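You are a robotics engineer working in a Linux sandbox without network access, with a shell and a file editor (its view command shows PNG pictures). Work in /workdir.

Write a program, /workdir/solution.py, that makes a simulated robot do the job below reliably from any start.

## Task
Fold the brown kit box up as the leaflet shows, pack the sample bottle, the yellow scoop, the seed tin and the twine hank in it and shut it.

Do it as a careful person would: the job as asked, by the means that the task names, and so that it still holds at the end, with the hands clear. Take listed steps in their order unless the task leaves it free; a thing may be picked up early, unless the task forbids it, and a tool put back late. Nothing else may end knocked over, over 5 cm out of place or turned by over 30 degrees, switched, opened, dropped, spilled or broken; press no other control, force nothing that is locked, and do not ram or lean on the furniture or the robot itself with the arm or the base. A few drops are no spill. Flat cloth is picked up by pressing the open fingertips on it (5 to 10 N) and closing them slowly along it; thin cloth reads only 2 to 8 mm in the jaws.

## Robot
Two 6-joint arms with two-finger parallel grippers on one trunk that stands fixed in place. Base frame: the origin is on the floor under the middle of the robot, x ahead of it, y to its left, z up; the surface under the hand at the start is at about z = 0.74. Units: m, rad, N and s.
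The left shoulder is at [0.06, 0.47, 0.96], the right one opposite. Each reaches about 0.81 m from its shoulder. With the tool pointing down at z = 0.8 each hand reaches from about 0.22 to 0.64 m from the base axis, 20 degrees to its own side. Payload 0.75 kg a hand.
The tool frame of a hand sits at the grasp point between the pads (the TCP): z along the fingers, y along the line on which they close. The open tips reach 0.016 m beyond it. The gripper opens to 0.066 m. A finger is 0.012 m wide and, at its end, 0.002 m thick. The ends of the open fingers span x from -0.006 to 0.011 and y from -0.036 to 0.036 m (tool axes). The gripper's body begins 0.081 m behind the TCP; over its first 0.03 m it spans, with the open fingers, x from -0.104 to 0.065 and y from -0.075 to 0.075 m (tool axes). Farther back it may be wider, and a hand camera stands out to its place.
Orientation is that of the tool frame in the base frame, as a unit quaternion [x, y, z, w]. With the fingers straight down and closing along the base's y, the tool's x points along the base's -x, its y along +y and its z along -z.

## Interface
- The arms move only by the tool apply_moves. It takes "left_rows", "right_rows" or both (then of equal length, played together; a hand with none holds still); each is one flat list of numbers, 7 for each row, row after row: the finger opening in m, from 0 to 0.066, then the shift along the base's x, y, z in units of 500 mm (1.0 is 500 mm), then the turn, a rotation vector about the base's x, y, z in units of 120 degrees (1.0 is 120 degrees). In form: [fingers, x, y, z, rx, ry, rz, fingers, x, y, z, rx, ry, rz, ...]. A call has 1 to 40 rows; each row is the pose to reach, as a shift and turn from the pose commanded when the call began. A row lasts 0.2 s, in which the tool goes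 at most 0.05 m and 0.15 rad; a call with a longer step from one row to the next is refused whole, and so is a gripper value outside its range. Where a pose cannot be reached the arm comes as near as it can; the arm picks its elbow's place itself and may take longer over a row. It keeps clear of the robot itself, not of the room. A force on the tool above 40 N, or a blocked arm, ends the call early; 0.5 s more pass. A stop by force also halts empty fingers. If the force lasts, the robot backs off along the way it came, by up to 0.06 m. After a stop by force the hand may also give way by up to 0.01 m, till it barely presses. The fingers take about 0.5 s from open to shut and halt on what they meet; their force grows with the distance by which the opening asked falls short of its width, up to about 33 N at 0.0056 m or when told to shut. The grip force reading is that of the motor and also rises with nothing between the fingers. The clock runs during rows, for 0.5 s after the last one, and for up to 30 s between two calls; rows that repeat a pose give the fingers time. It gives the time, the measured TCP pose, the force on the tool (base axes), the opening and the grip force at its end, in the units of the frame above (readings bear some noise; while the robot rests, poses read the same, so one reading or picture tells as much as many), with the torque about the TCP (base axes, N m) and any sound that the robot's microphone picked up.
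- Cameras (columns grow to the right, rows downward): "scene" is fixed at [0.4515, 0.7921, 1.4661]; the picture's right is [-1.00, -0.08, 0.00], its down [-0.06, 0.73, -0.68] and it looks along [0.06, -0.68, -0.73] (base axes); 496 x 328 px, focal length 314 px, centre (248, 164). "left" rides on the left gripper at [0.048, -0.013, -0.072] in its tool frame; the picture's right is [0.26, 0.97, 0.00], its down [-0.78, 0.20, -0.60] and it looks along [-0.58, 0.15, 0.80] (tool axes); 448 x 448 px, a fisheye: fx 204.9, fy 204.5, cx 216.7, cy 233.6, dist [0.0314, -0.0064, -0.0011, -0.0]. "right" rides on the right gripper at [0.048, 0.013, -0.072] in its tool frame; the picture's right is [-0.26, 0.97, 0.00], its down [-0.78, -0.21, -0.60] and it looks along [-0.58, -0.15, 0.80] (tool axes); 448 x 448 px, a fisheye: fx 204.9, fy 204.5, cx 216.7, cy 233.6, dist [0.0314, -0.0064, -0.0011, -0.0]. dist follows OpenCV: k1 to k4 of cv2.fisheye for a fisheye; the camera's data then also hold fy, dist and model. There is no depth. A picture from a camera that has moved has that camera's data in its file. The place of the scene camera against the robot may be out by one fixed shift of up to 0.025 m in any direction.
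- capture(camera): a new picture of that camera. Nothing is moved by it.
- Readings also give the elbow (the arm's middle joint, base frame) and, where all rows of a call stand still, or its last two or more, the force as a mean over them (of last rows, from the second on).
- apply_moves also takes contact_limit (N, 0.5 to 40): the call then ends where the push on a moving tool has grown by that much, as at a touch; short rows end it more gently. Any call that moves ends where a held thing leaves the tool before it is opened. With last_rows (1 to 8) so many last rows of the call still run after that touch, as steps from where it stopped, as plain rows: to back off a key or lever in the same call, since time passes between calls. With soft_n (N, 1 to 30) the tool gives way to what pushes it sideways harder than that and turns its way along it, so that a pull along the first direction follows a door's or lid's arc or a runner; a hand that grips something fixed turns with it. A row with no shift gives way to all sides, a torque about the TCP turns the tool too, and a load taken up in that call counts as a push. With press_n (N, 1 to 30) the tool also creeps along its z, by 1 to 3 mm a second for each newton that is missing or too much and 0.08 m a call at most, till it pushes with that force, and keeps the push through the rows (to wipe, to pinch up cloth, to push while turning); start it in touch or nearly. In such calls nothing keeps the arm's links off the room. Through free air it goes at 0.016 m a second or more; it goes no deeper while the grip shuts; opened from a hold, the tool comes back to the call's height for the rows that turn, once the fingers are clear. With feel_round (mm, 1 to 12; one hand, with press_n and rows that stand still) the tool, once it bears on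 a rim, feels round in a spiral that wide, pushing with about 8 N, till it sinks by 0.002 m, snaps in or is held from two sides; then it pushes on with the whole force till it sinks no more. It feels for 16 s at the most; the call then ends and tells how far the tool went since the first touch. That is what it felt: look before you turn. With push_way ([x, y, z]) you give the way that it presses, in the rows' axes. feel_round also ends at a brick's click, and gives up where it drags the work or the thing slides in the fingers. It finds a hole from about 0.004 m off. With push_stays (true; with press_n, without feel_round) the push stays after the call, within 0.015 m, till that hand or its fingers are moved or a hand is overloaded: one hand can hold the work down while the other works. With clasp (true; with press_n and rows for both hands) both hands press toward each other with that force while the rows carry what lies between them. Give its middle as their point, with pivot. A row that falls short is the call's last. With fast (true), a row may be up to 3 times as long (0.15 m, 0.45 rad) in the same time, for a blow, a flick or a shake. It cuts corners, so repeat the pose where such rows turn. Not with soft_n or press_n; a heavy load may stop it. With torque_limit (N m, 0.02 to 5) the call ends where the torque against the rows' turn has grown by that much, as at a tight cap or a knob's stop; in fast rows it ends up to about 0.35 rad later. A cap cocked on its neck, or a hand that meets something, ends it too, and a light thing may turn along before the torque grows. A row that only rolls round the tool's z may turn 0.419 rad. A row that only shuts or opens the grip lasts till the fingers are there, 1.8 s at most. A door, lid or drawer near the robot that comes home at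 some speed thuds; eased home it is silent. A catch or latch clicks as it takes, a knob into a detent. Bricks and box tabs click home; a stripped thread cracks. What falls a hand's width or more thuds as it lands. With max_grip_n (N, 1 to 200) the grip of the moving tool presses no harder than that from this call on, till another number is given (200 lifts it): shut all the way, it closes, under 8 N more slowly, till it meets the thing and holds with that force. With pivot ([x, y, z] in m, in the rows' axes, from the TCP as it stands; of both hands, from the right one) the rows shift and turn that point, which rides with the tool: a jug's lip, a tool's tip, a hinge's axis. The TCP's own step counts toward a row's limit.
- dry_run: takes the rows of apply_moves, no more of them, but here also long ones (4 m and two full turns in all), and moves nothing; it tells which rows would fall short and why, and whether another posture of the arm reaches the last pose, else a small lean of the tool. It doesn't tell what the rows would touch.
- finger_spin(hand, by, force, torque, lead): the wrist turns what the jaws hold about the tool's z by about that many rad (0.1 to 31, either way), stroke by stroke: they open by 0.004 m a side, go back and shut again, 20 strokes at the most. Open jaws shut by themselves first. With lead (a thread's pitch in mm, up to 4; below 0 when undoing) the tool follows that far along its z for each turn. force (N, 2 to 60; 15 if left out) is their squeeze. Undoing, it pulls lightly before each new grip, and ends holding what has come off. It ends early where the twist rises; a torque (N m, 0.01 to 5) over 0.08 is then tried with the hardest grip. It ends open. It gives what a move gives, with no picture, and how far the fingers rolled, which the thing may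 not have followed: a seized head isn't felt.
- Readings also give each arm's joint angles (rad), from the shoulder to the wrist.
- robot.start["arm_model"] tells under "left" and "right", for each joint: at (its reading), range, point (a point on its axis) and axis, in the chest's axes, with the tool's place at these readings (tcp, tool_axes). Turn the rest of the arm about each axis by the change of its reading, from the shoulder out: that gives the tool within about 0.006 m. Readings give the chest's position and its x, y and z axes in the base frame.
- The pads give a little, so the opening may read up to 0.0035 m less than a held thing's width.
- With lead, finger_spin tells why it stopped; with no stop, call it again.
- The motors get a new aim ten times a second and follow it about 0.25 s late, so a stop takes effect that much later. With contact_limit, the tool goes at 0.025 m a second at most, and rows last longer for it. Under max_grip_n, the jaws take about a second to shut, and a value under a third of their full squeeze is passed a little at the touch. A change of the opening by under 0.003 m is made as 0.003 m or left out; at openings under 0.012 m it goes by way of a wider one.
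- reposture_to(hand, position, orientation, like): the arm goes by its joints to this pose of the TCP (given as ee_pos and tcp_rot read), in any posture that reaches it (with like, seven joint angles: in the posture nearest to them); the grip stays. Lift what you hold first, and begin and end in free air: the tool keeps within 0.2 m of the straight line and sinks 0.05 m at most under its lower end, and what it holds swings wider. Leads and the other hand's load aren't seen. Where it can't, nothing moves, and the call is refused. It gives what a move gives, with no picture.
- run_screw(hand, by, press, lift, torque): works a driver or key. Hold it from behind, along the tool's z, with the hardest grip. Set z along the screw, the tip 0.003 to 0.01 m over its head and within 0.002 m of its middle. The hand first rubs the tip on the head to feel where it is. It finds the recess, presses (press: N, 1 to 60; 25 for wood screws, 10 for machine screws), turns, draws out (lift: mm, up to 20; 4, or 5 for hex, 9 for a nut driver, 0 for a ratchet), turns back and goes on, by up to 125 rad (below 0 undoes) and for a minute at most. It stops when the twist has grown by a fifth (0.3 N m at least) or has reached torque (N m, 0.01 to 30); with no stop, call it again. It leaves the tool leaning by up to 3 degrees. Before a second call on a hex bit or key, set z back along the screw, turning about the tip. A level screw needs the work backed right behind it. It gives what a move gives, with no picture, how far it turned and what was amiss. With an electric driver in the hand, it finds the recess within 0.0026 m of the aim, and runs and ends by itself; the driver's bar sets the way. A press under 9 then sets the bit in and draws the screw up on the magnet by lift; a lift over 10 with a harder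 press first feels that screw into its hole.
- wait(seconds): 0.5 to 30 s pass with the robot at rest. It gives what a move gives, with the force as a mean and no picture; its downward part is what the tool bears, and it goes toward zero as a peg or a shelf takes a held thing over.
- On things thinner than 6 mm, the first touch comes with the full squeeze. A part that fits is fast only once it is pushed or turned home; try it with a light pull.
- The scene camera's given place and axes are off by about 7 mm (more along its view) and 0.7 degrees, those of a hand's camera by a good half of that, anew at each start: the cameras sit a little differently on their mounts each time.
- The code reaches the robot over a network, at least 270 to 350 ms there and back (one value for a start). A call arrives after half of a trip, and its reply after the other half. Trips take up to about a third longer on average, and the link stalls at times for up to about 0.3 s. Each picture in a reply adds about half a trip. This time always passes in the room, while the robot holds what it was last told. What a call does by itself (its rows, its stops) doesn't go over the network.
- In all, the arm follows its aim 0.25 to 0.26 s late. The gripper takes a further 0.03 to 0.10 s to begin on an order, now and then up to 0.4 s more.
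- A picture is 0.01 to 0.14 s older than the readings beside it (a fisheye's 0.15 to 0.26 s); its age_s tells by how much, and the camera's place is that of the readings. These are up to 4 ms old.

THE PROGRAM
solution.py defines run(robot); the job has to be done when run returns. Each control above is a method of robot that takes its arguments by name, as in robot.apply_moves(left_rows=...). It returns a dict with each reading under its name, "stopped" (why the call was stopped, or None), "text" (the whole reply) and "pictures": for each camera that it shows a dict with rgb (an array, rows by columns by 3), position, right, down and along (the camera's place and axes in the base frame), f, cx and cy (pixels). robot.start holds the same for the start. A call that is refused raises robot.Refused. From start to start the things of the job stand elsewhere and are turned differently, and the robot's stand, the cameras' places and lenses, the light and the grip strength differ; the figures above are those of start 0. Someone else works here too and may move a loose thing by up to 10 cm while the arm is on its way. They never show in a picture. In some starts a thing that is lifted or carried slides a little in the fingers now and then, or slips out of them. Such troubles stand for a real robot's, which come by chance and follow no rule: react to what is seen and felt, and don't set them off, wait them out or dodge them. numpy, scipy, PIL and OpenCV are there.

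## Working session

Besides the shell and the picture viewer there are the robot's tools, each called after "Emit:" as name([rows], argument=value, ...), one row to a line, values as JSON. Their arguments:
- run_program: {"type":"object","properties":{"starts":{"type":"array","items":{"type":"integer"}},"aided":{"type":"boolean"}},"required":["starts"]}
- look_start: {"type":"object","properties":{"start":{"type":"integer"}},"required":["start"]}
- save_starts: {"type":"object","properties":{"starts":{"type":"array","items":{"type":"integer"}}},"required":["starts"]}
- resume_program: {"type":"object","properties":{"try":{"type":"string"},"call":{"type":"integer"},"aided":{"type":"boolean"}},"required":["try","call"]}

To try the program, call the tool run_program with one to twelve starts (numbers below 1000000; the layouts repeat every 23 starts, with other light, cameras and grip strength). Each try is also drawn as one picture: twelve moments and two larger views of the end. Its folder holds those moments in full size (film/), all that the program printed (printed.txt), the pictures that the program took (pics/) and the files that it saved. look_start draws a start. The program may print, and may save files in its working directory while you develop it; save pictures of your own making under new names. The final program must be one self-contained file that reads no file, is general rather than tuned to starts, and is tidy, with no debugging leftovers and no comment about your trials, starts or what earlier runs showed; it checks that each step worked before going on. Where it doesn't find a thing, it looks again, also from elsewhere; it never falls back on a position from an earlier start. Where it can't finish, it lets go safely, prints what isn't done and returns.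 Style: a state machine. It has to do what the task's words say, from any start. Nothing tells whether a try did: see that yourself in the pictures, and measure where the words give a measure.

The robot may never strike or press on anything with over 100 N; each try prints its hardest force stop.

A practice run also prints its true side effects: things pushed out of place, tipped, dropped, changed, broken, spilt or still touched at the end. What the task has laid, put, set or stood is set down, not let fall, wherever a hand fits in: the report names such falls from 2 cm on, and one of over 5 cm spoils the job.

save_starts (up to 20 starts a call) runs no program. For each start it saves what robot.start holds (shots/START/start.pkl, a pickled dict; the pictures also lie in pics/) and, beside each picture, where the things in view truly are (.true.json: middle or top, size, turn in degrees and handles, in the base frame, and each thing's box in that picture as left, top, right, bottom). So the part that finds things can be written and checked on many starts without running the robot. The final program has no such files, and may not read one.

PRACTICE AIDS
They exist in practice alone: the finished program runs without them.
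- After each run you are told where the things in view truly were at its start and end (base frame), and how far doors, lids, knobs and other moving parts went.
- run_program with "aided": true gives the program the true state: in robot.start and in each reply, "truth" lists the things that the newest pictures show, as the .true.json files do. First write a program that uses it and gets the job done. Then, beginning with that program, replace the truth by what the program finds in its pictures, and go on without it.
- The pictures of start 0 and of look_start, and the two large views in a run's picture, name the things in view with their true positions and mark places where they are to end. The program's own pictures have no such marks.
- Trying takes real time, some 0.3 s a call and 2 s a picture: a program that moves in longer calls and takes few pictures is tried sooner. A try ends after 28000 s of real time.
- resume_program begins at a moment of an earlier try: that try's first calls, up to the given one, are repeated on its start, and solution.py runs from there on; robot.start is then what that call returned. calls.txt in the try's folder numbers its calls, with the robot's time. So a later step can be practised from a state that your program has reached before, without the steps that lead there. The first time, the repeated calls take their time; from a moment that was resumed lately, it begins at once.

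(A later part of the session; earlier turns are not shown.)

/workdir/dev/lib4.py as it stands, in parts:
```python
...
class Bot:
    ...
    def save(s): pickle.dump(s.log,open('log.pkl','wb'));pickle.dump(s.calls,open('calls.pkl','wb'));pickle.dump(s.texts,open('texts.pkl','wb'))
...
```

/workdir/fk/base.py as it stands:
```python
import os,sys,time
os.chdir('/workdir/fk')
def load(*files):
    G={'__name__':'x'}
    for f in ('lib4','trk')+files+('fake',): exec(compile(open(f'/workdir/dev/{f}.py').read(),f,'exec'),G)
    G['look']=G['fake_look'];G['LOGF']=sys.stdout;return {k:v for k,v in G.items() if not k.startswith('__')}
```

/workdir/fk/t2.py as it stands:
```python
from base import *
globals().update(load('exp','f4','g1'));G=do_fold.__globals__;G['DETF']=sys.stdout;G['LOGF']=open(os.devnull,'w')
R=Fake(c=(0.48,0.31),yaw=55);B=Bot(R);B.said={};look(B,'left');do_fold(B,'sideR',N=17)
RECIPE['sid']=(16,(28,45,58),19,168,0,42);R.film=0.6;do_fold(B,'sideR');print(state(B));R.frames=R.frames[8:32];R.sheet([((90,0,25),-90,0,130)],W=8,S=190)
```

```bash
cd /workdir && ls && ls dev fk v start0 start0/pics
```

```text
__pycache__
dev
fk
kin0.py
last.sh
mk.sh
o.sh
pics
runs
sheet.py
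shots
solution.py
start0
t.py
t2.py
tl.py
tl2.py
v
dev:
e1.py
e2.py
e3.py
e4.py
e5.py
e6.py
e7.py
e8.py
e9.py
exp.py
f1.py
f2.py
f3.py
f4.py
f5.py
fake.py
fing.py
fit1.py
fit2.py
fit3.py
fit4.py
g1.py
g2.py
g3.py
g4.py
g5.py
g6.py
g7.py
g8.py
g9.py
id1.py
lib0.py
lib1.py
lib2.py
lib3.py
lib4.py
pc.py
t1.py
trk.py
vis0.py
x1.py
x2.py

fk:
a.txt
b.txt
base.py
det.txt
det0.8.txt
det1.0.txt
det1.2.txt
det1.35.txt
out.txt
ro.py
ro2.py
t1.py
t10.py
t2.py
t3.py
t4.py
t5.py
t6.py
t7.py
t8.py
t9.py

start0:
pics

start0/pics:
000_left.json
000_left.png
000_right.json
000_right.png
000_scene.json
000_scene.png

v:
a.png
b.png
blank.png
c.png
f.png
poses.pkl
```

View /workdir/start0/pics/000_scene.png

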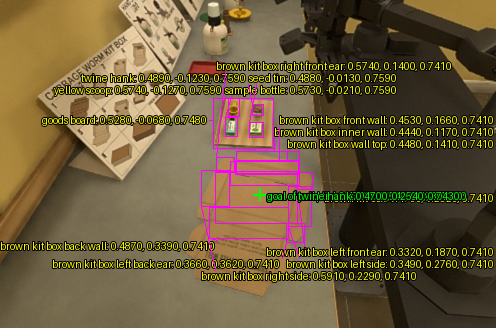

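```bash
cd /workdir && ls runs | head -80; ls runs/001*/ runs/001*/pics | head -40; cat dev/e1.py | head -50
```

```text
003_start0
004_start15
005_start15
006_start6
007_start1
007_start6
008_start6
009_start6
010_start6
011_start0
012_start16
013_start1
013_start16
013_start2
013_start8
014_start0
015_start0
016_start0
017_start0
018_start0
019_start0
020_start0
021_start0
022_start0
023_start0
024_start0
025_start0
025_start8
026_start0
027_start0
028_start1
028_start3
028_start6
029_start1
029_start6
030_start1
030_start6
031_start1
031_start16
031_start6
032_start1
032_start6
033_start1
034_start0
034_start1
034_start17
034_start6
035_start0
035_start1
035_start6
036_start0
036_start1
036_start6
037_start0
037_start1
037_start17
037_start6
038_start17
039_start0
039_start1
039_start17
039_start6
040_start0
041_start17
042_start17
043_start17
044_start0
045_start17
046_start17
047_start17
048_start17
049_start0
049_start12
049_start3
049_start9
050_start0
051_start0
052_start0
053_start0
054_start0
def run(robot):
    B=Bot(robot);c,Rb=B.frame();h='left'
    B.move(right=[([0.35,-0.3,1.0],DOWN)])
    for (x,y,z,yaw,tx,ty) in [(0,0,0.2,0,0,0),(0,0.06,0.14,0,0,20),(0,-0.08,0.08,0,0,20),(0.1,-0.08,0.05,0,0,20),(-0.1,-0.08,0.05,0,0,20),(-0.1,0.08,0.05,0,0,20),(0.1,0.08,0.05,0,0,20),(0.08,0.2,0.06,0,0,20),(-0.08,0.2,0.06,0,0,20),(0,0.1,0.12,-90,0,20),(0,0,0.06,-90,0,0),(0,0,0.06,-90,30,0),(0,0,0.06,-90,-30,0),(0,0,0.06,-180,0,0),(0,0,0.06,-90,0,0),(0,0,0.06,0,0,0),(0,0,0.06,0,30,0),(0,0,0.06,0,-30,0),(0,0,0.06,0,0,-30),(0,0,0.06,0,0,0)]:
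        R=Rb@Rz(rad(yaw))@Rx(rad(tx))@Ry(rad(-ty))@DOWN
        B.move(left=[(c+Rb@[x,y,z],R),(None,None,None,2)]);B.st(h,str((x,y,z,yaw,tx,ty)));B.cap(h)
    for g in (0.04,0.02,0.0):
        B.move(left=[(None,None,g,3),(None,None,None,2)]);B.st(h);B.cap(h)
    for z in (0.04,0.035,0.03,0.025,0.02,0.015,0.01,0.005,0.0,0.005,0.01,0.015,0.02,0.025,0.03,0.04):
        B.move(left=[(c+[0,0,z],None),(None,None,None,2)]);B.st(h,z)
    B.save()ls: cannot access 'runs/001*/': No such file or directory
ls: cannot access 'runs/001*/pics': No such file or directory
```

```bash
cd /workdir && ls runs/003_start0 runs/003_start0/pics runs/004_start15/pics runs/005_start15/pics runs/006_start6/pics| head -80; cat t.py | head -30; cat t2.py | head -30; ls pics | head
```

```text
runs/003_start0:
calls.txt
film
film.png
pics
printed.txt
solution.py

runs/003_start0/pics:
000_left.json
000_left.png
000_right.json
000_right.png
000_scene.json
000_scene.png
002_right.json
002_right.png
004_right.json
004_right.png

runs/004_start15/pics:
000_left.json
000_left.png
000_right.json
000_right.png
000_scene.json
000_scene.png
003_right.json
003_right.png

runs/005_start15/pics:
000_left.json
000_left.png
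000_right.json
000_right.png
000_scene.json
000_scene.png
003_right.json
003_right.png
007_left.json
007_left.png
010_left.json
010_left.png
014_left.json
014_left.png
017_left.json
017_left.png
021_left.json
021_left.png
024_left.json
024_left.png
028_left.json
028_left.png
032_right.json
032_right.png
036_right.json
036_right.png
039_right.json
039_right.png
043_right.json
043_right.png

runs/006_start6/pics:
000_left.json
000_left.png
000_right.json
000_right.png
000_scene.json
000_scene.png
003_left.json
003_left.png
006_left.json
006_left.png
008_left.json
008_left.png
011_left.json
011_left.png
013_left.json
013_left.png
016_left.json
import pickle,glob
exec(open('dev/lib2.py').read())
def jac(h,q,pt=None):
    p,R=fk(h,q);J=np.zeros((6,6))
    for i in range(6):
        e=np.zeros(6);e[i]=1e-5;p1,R1=fk(h,q+e);J[:3,i]=(p1-p)/1e-5;J[3:,i]=rv(R1@R.T)/1e-5
    return J
for f in sorted(glob.glob('runs/*/id.pkl')):
  D=pickle.load(open(f,'rb'))
  for h in SH:
    d=[x for x in D if x['h']==h and x['ok'] and x['j']];e=np.array([x['q']-x['aim'] for x in d]);t=np.array([jac(h,x['q']).T@np.r_[x['F'],x['M']] for x in d]);s=np.sign([x['q']-x['prev'] for x in d])
    K=[np.polyfit(e[:,j],t[:,j],1) for j in range(6)]
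    fr=[np.linalg.lstsq(np.c_[s[:,j]*0+1,-s[:,j]],e[:,j],rcond=None)[0] for j in range(6)];sd=[np.std(e[:,j]-fr[j][0]+fr[j][1]*s[:,j]) for j in range(6)]
    print(f[5:16],h[0],len(d),'K',[int(k[0]) for k in K],'t0',[round(float(k[1]),1) for k in K],'mid',(np.array(fr)[:,0]*1000).round(1),'d',(np.array(fr)[:,1]*1000).round(1),'sd',(np.array(sd)*1000).round(1))
exec(open('t.py').read().split('for f in sorted')[0])
for f in sorted(glob.glob('runs/*/id.pkl')):
  D=pickle.load(open(f,'rb'))
  for h in SH:
    d=[x for x in D if x['h']==h and x['ok'] and x['j']];A=[];b=[]
    for x in d:
        G=np.linalg.inv(jac(h,x['q']).T)[:3];s=np.sign(x['q']-x['prev']);A.append(np.c_[-G*s,G]);b.append(x['F'])
    A=np.array(A);b=np.array(b);r=least_squares(lambda x:(A@x-b).ravel(),np.zeros(12),loss='soft_l1');print(f[5:16],h[0],r.x.round(2),np.std(r.fun).round(2))
X=[];Y=[]
for f in sorted(glob.glob('runs/*/id.pkl')):
  for x in pickle.load(open(f,'rb')):
    if x['ok'] and x['j']:
        s=np.sign(x['q']-x['prev']);q=x['q'];u=q[1]+0.196;p=q[1]+q[2]
        X.append(np.r_[1,s,np.sin(u),np.sin(p),fk(x['h'],q)[1][:2,2]@[np.cos(SG[x['h']]*q[0]),np.sin(SG[x['h']]*q[0])],s[1]*np.sin(u)]);Y.append(x['q']-x['aim'])
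X=np.array(X);Y=np.array(Y)*1000;w=np.linalg.lstsq(X,Y,rcond=None)[0];print(w.T.round(1));r=Y-X@w;print(r.std(0).round(1));print(np.corrcoef(r.T).round(2))
```

View /workdir/runs/005_start15/pics/003_right.png

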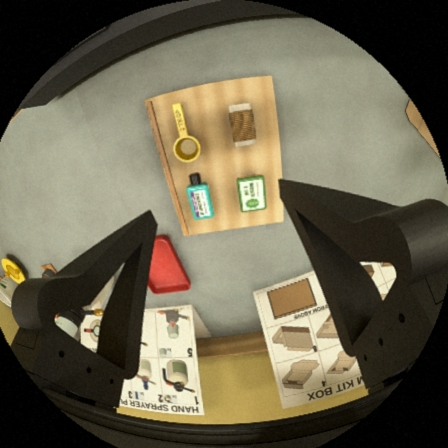

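```bash
cd /workdir && cat runs/005_start15/solution.py | tail -30
```

```text
import numpy as np
from scipy.spatial.transform import Rotation as Rot
def run(robot):
    def go(h,p,tilt,yaw):
        R=Rot.from_euler('z',yaw,degrees=True)*Rot.from_euler('y',-tilt,degrees=True)*Rot.from_quat([0,1,0,0])
        try:
            r=robot.reposture_to(hand=h,position=p,orientation=list(R.as_quat()))
        except robot.Refused as e:
            print('refused',p,e)
        robot.wait(seconds=0.5)
        r=robot.capture(camera=h)
        return r
    go('right',[0.35,-0.35,1.0],0,0)
    go('left',[0.45,0.1,1.0],20,-30)
    r=go('left',[0.55,0.05,1.0],50,-30)
    L=[t for t in r['truth'] if t['name']=='leaflet']
    print(L)
    go('left',[0.62,0.08,0.95],45,-30)
    go('left',[0.64,0.12,0.93],45,-30)
    go('left',[0.62,0.05,0.92],50,-30)
    go('left',[0.62,0.0,0.92],55,-35)
    go('left',[0.45,0.3,1.0],20,-30)
    go('right',[0.5,-0.2,1.0],40,30)
    go('right',[0.62,-0.15,0.95],45,30)
    go('right',[0.64,-0.12,0.93],45,30)
    go('right',[0.62,-0.07,0.92],50,30)
```

```bash
cd /workdir && python3 -c "
from PIL import Image
fs=['014_left','017_left','021_left','024_left','039_right','043_right']
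W=Image.new('RGB',(448*3,448*2))
for i,f in enumerate(fs):W.paste(Image.open(f'runs/005_start15/pics/{f}.png').convert('RGB').rotate(180),((i%3)*448,(i//3)*448))
W.save('v/a.png')"
```

```text
(no output)
```

View /workdir/v/a.png

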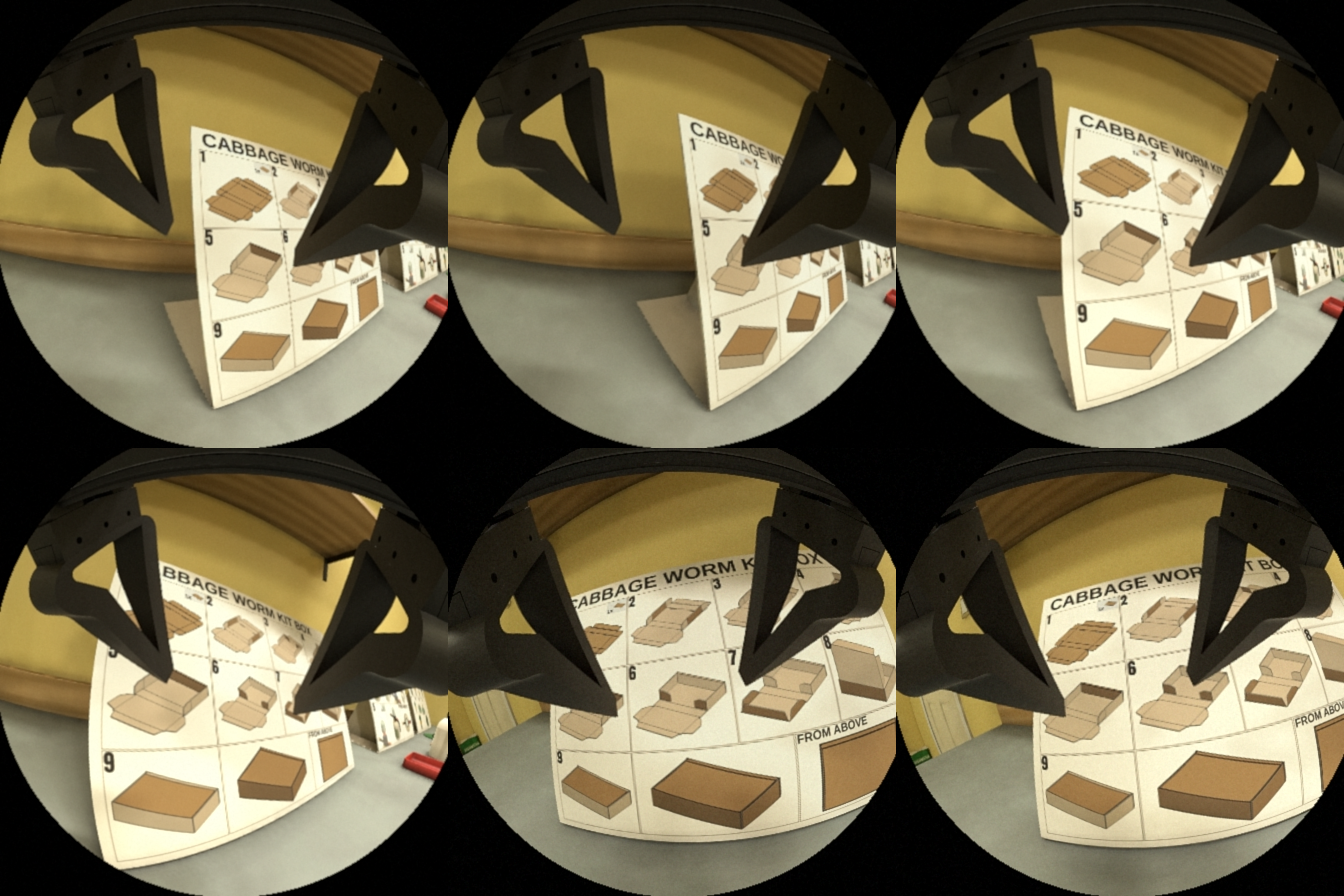

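```bash
cd /workdir && ls runs/061_start0 && cat runs/061_start0/out.txt | tail -70 | cut -c1-220; tail -30 runs/061_start0/calls.txt | cut -c1-200
```

```text
calls.pkl
calls.txt
det.txt
film
film.png
log.pkl
out.txt
pics
printed.txt
solution.py
texts.pkl
pin (166, 0.6459143968871596) [-1. -1. -2.] 19:2,1,20 r0.71
j [ 1.0903  1.009   0.9966 -0.0394  0.331   0.0066]
flap psi70 r0.45 2 B>46 17 Z>162 = 88 in 33s
up (2.0, 17.3) [[82.1, 144.4], [83.4, 146.0]] 8:4,3,1 g 2.0 17.3 box 382,234,2 -24 t1 fro=90.3 top=84.8 inn=94.2 bac=41.1 lid=14.0 fla=87.5 siR=88.9 feR=90.2 beR=84.6 
free [[126.2, 107.0], [154.5, 116.1]] 8:-0,2,0 g 29.8 0.1 box 382,234,1 -24 t1 fro=89.3 bac=15.2 fla=87.7 beR=84.5 (58, 0.79)
back [[-51.8, 119.6], [14.2, 119.3]] 6:2,4,-1 g 66.0 0.1 box 382,233,1 -24 t0 fro=90.6 top=84.7 inn=94.3 bac=76.8 lid=10.4 fla=87.9 beR=84.4 feL=90.0 beL=88.4 
l45 [[-114.7, 119.1], [-52.6, 96.6]] 3:1,-1,1 g 66.0 0.0 box 382,233,1 -24 t0 bac=90.6 lid=42.1 siL=88.9 
l62 [[-130.2, 101.3], [-68.3, 78.6]] 3:2,3,0 g 66.0 0.0 box 382,233,1 -24 t0 fro=90.5 lid=59.4 fla=87.8 
l68 [[-137.4, 65.1], [-71.7, 71.8]] 11:4,6,2 g 66.0 0.0 box 381,234,0 -23 t0 fro=89.3 top=84.6 inn=94.4 lid=65.6 feL=89.5 beL=90.0 
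dz -6.790587963538144
push [[-121.9, 65.3], [-73.0, 70.4]] 5:-0,0,3 g 49.2 0.4 box 382,236,0 -23 t0 bac=89.9 lid=73.7 fla=105.5 beL=89.5 
in [[-121.6, 53.7], [-74.0, 58.9]] 4:-2,-3,3 g 47.8 5.8 box 382,237,0 -24 t0 bac=88.0 lid=84.6 fla=106.7 beL=89.4 
down [[-138.5, 52.0], [-77.1, 45.6]] 6:-0,-1,5 g 61.8 0.1 box 381,232,0 -24 t0 bac=90.3 lid=92.1 fla=88.2 siL=89.4 beL=91.7 
l90 [[-138.1, 51.1], [-76.9, 44.7]] 13:2,7,11 g 61.6 0.1 box 381,233,0 -24 t0 bac=90.5 lid=92.6 fla=88.0 siL=89.5 beL=92.0 
V [[-138.2, 51.1], [-77.0, 44.7]] 21:2,8,21 g 61.6 0.1 box 381,233,0 -24 t0 siL=89.6 
off [[-136.1, 65.0], [-74.6, 58.5]] 8:1,2,1 g 61.8 0.0 box 381,232,0 -24 t0 bac=86.3 lid=86.1 fla=90.6 beL=89.3 
free  8:-1,2,1 g 61.8 0.1 box 369,208,0 -16 t0 bac=59.5 lid=60.2 fla=87.9 beL=87.2 
477 906.2 s apply_moves
478 906.5 s capture
479 906.9 s capture
480 909.9 s apply_moves
481 911.9 s reposture_to
482 914.1 s apply_moves
483 914.4 s capture
484 914.8 s capture
485 917.2 s apply_moves
486 917.5 s capture
487 917.9 s capture
488 920.1 s apply_moves
489 920.4 s capture
490 920.8 s capture
491 923.5 s apply_moves
492 923.8 s capture
493 924.2 s capture
494 926.0 s apply_moves
495 926.2 s capture
496 926.7 s capture
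497 928.9 s apply_moves
498 929.1 s capture
499 929.6 s capture
500 932.5 s apply_moves
501 932.8 s capture
502 933.2 s capture
503 935.4 s apply_moves
504 939.2 s wait
505 939.5 s capture
506 939.9 s capture
```

```bash
cd /workdir && cat dev/g9.py dev/x2.py; cat dev/g8.py
```

```text
def lidpt(b,l,s,off=1.5): return np.array([0,1.5])+43.2*dirn(b)+s*dirn(b+l)+off*dirn(b+l-90)
def back_up(B,h='left',top=54,x0=20):
    cam=pick_cam(B,h,(x0,66.5),(0,1),[(166,50,0,30),(150,80,25,0),(100,135,50,0)]);K=crease(B,(x0,66.5),(0,1),cam);f=angle(B,'flap')
    def at(th,g,up=0,n=1,T=0):
        p=lidpt(th,0,122.8,0)+(14+up)*dirn(th+f);return K.pose(p[0],p[1],th+f-90,g,side=0,n=n,T=T)
    travel(B,h,*at(0,30,45)[:3]);look(B,h,'flap');K=crease(B,(x0,66.5),(0,1),cam)
    B.move(v=0.016,opts=dict(max_grip_n=15),**{h:[at(0,30,45),at(0,30),at(0,0,n=2),HOLD]});w=grip(B,h)
    B.move(v=0.016,**{h:[at(th,0,T=min(th/3,3)) for th in np.linspace(5,top,8)]+[HOLD]});rep(B,h,K,f'up {w}');low=0.58*top-12
    B.move(v=0.016,opts=dict(max_grip_n=200),**{h:[at(th,0) for th in np.linspace(top,low,4)]+[at(low,30,n=2),at(low,30,45),HOLD]});B.T['back wall']={'now':15};B.T['lid']={'now':0};B.cap('scene');rep(B,h,K,'free',1)
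def shut(B,release,h='left',x0=-30,S=75):
    cam=pick_cam(B,h,(x0,66.5),(0,1),[(130,120,0,66),(130,20,0,66),(-60,120,0,66),(-40,50,-20,66),(-120,50,18,50)]);K=crease(B,(x0,66.5),(0,1),cam);b0,l0=angle(B,'back'),angle(B,'lid');C=lidpt(b0,l0,124.3);e0=min(124.3-S,C[1]-8)
    travel(B,h,*K.pose(C[0]+8,C[1]+45,0,66,side=1)[:3]);look(B,h,'lid');K=crease(B,(x0,66.5),(0,1),cam)
    def go(tag,way,**k):
        ok=B.move(**k,**{h:way+[HOLD]});B.cap('scene',tag);rep(B,h,K,tag)
        if not ok: raise Stop(tag)
    def corner(b):
        P=lidpt(b,l0,124.3);return outer(K,(P[0],P[1]-np.interp(b+l0,[45,78],[e0,124.3-S])),0,66,2)
    def on(l,t=0,g=66,fwd=0,V=2,n=1): return outer(K,lidpt(90,l,S)-[fwd,0],t,g,2*math.cos(rad(l)),V*math.sin(rad(l)),n=n)
    try:
        go('back',[outer(K,(C[0]+8,C[1]-e0),0,66)]+[corner(b) for b in np.linspace(b0,85,8)],v=0.02)
        go('l45',[on(l,t,fwd=1) for l,t in ((max(l0,10),-2),(20,-6),(32,-12),(45,-20))],v=0.016)
        go('l62',[on(l,-20,fwd=2) for l in (54,62)],v=0.01)
        release();go('l68',[on(l,t,fwd=2,V=3) for l,t in ((64,-8),(66,0),(68,6))],v=0.01)
        tip=K.tips(B,h)[1];l=angle(B,'lid');dz=tip[1]-lidpt(90,l,-tip[0]/math.sin(rad(l)))[1];log('dz',dz);K.o=K.o+UP*dz/1000
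        g=lambda l,t,u:(lidpt(90,l,S)[0]-1-u)/math.cos(rad(t))
        go('push',[on(70,6,66,fwd=1,V=3,n=2),on(70,6,g(70,6,-119.5),n=3,fwd=1,V=3)])
        go('in',[on(74,6,g(74,6,-119.5),n=2,fwd=1,V=3),on(78,6,g(78,6,-121),n=2,V=3,fwd=1)])
        if angle(B,'lid')<74: raise Stop()
        go('down',[on(82,4,62,n=2,V=4,fwd=1),on(88,-6,62,n=4,V=5,fwd=2)])
        go('l90',[on(90,-6,62,n=2,V=5,fwd=2)]);go('V',[on(90,-6,62,n=4,V=14,fwd=2)])
        go('off',[on(89,-6,62,n=3,V=0,fwd=2),on(81,-6,62,n=5,V=0)])
        if angle(B,'lid')<84: return
    except Stop: pass
    p,R=B.true(h);B.move(**{h:[(p+UP*0.09,R),HOLD]});B.r.wait(seconds=3);B.cap('scene');rep(B,h,None,'free')
def withdraw(B,p):
    B.pinned=None;u=unit((p-SH['right'])*[1,1,0]);B.move(right=[slanted(p,44,g=0.04,n=3),slanted(p-u*0.006,44,g=0.04,up=0.006),slanted(p-u*0.07,44,g=0.04,up=0.06),HOLD])
def press_flat(B,name,h='left',N=12):
    S=Flap(B,name);at,out=S.at,S.out;cam=pick_cam(B,h,at,out,[(0,50,0,66),(-55,5,-6,66)]);K=crease(B,at,out,cam);th0=angle(B,name);a=S.L-10
    pt=lambda th,off=1.5:np.array([0,1.5])+a*dirn(th)+off*dirn(th-90);arc=lambda th,P,n=1:outer(K,np.maximum(pt(th),[-99,6]),-6,40,P*math.sin(rad(th)),-P*math.cos(rad(th)),n=n)
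    travel(B,h,*outer(K,(pt(th0,8)[0],55),-6,40)[:3]);look(B,h,'press');K=crease(B,at,out,cam);P=lambda th:9*(th-th0)/(165-th0)
    B.move(v=0.01,**{h:[outer(K,pt(th0,8),-6,40)]+[arc(th,P(th)) for th in np.linspace(th0,170,8)]+[arc(176,N+2,3),HOLD]});rep(B,h,K,'flat')
    B.move(v=0.012,**{h:[arc(th,P(th)*0.7) for th in np.linspace(165,102,6)]+[outer(K,pt(100,8),-6,40),outer(K,(pt(100,8)[0],55),-6,40),HOLD]});rep(B,h,K,'free',1)
def job(B):
    h='left';B.cap('scene');p,R=B.true(h);B.repost(h,np.array([0.45,0.36,0.92]),R);rep(B,h,None,'top',1)
    SPOTS['flap']=((30,232.5),(0,1),35);p=pin(B,(45,-63,46),N=13,tilt=44,g=0.04);log('j',B.A['right'].q)
    if angle(B,'flap')<60 and not do_fold(B,'flap',TT=9,N=13): pass
    back_up(B);shut(B,lambda:(withdraw(B,p),B.repost('right',np.array([0.35,-0.3,0.95]),DOWN)))
job0=job
def job(B):
    RECIPE['fla']=(17,(28,45,58),9,152,70,40)
    for n,a in (('lid flap',2),('right lid wing',87.9),('left lid wing',90),('right back ear',84),('left back ear',82)): B.T.setdefault(n,{'now':a})
    job0(B)
def lidparts(B):
    names=['wingR','wingL','flap']
    while names:
        c,Rb=B.frame();names.sort(key=lambda n:-ease(complex(*c[:2]),B.trk.x[5],n));arrange(B,names);n=names.pop(0)
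        do_fold(B,n,TT=4,N=14);log(state(B))
def job(B):
    B.T.setdefault('right back ear',{'now':-12.6});B.T.setdefault('left back ear',{'now':-26.4})
    h='left';B.cap('scene');p,R=B.true(h);B.repost(h,np.array([0.45,0.36,0.92]),R);rep(B,h,None,'top',1)
    p=pin(B,(0,250,3),N=13);ear2(B,'bearR');ear2(B,'bearL');unpin(B,p);B.repost('right',np.array([0.35,-0.3,0.95]),DOWN)
    lidparts(B);place(B,0.383+0.226j,-25);log(state(B))
```

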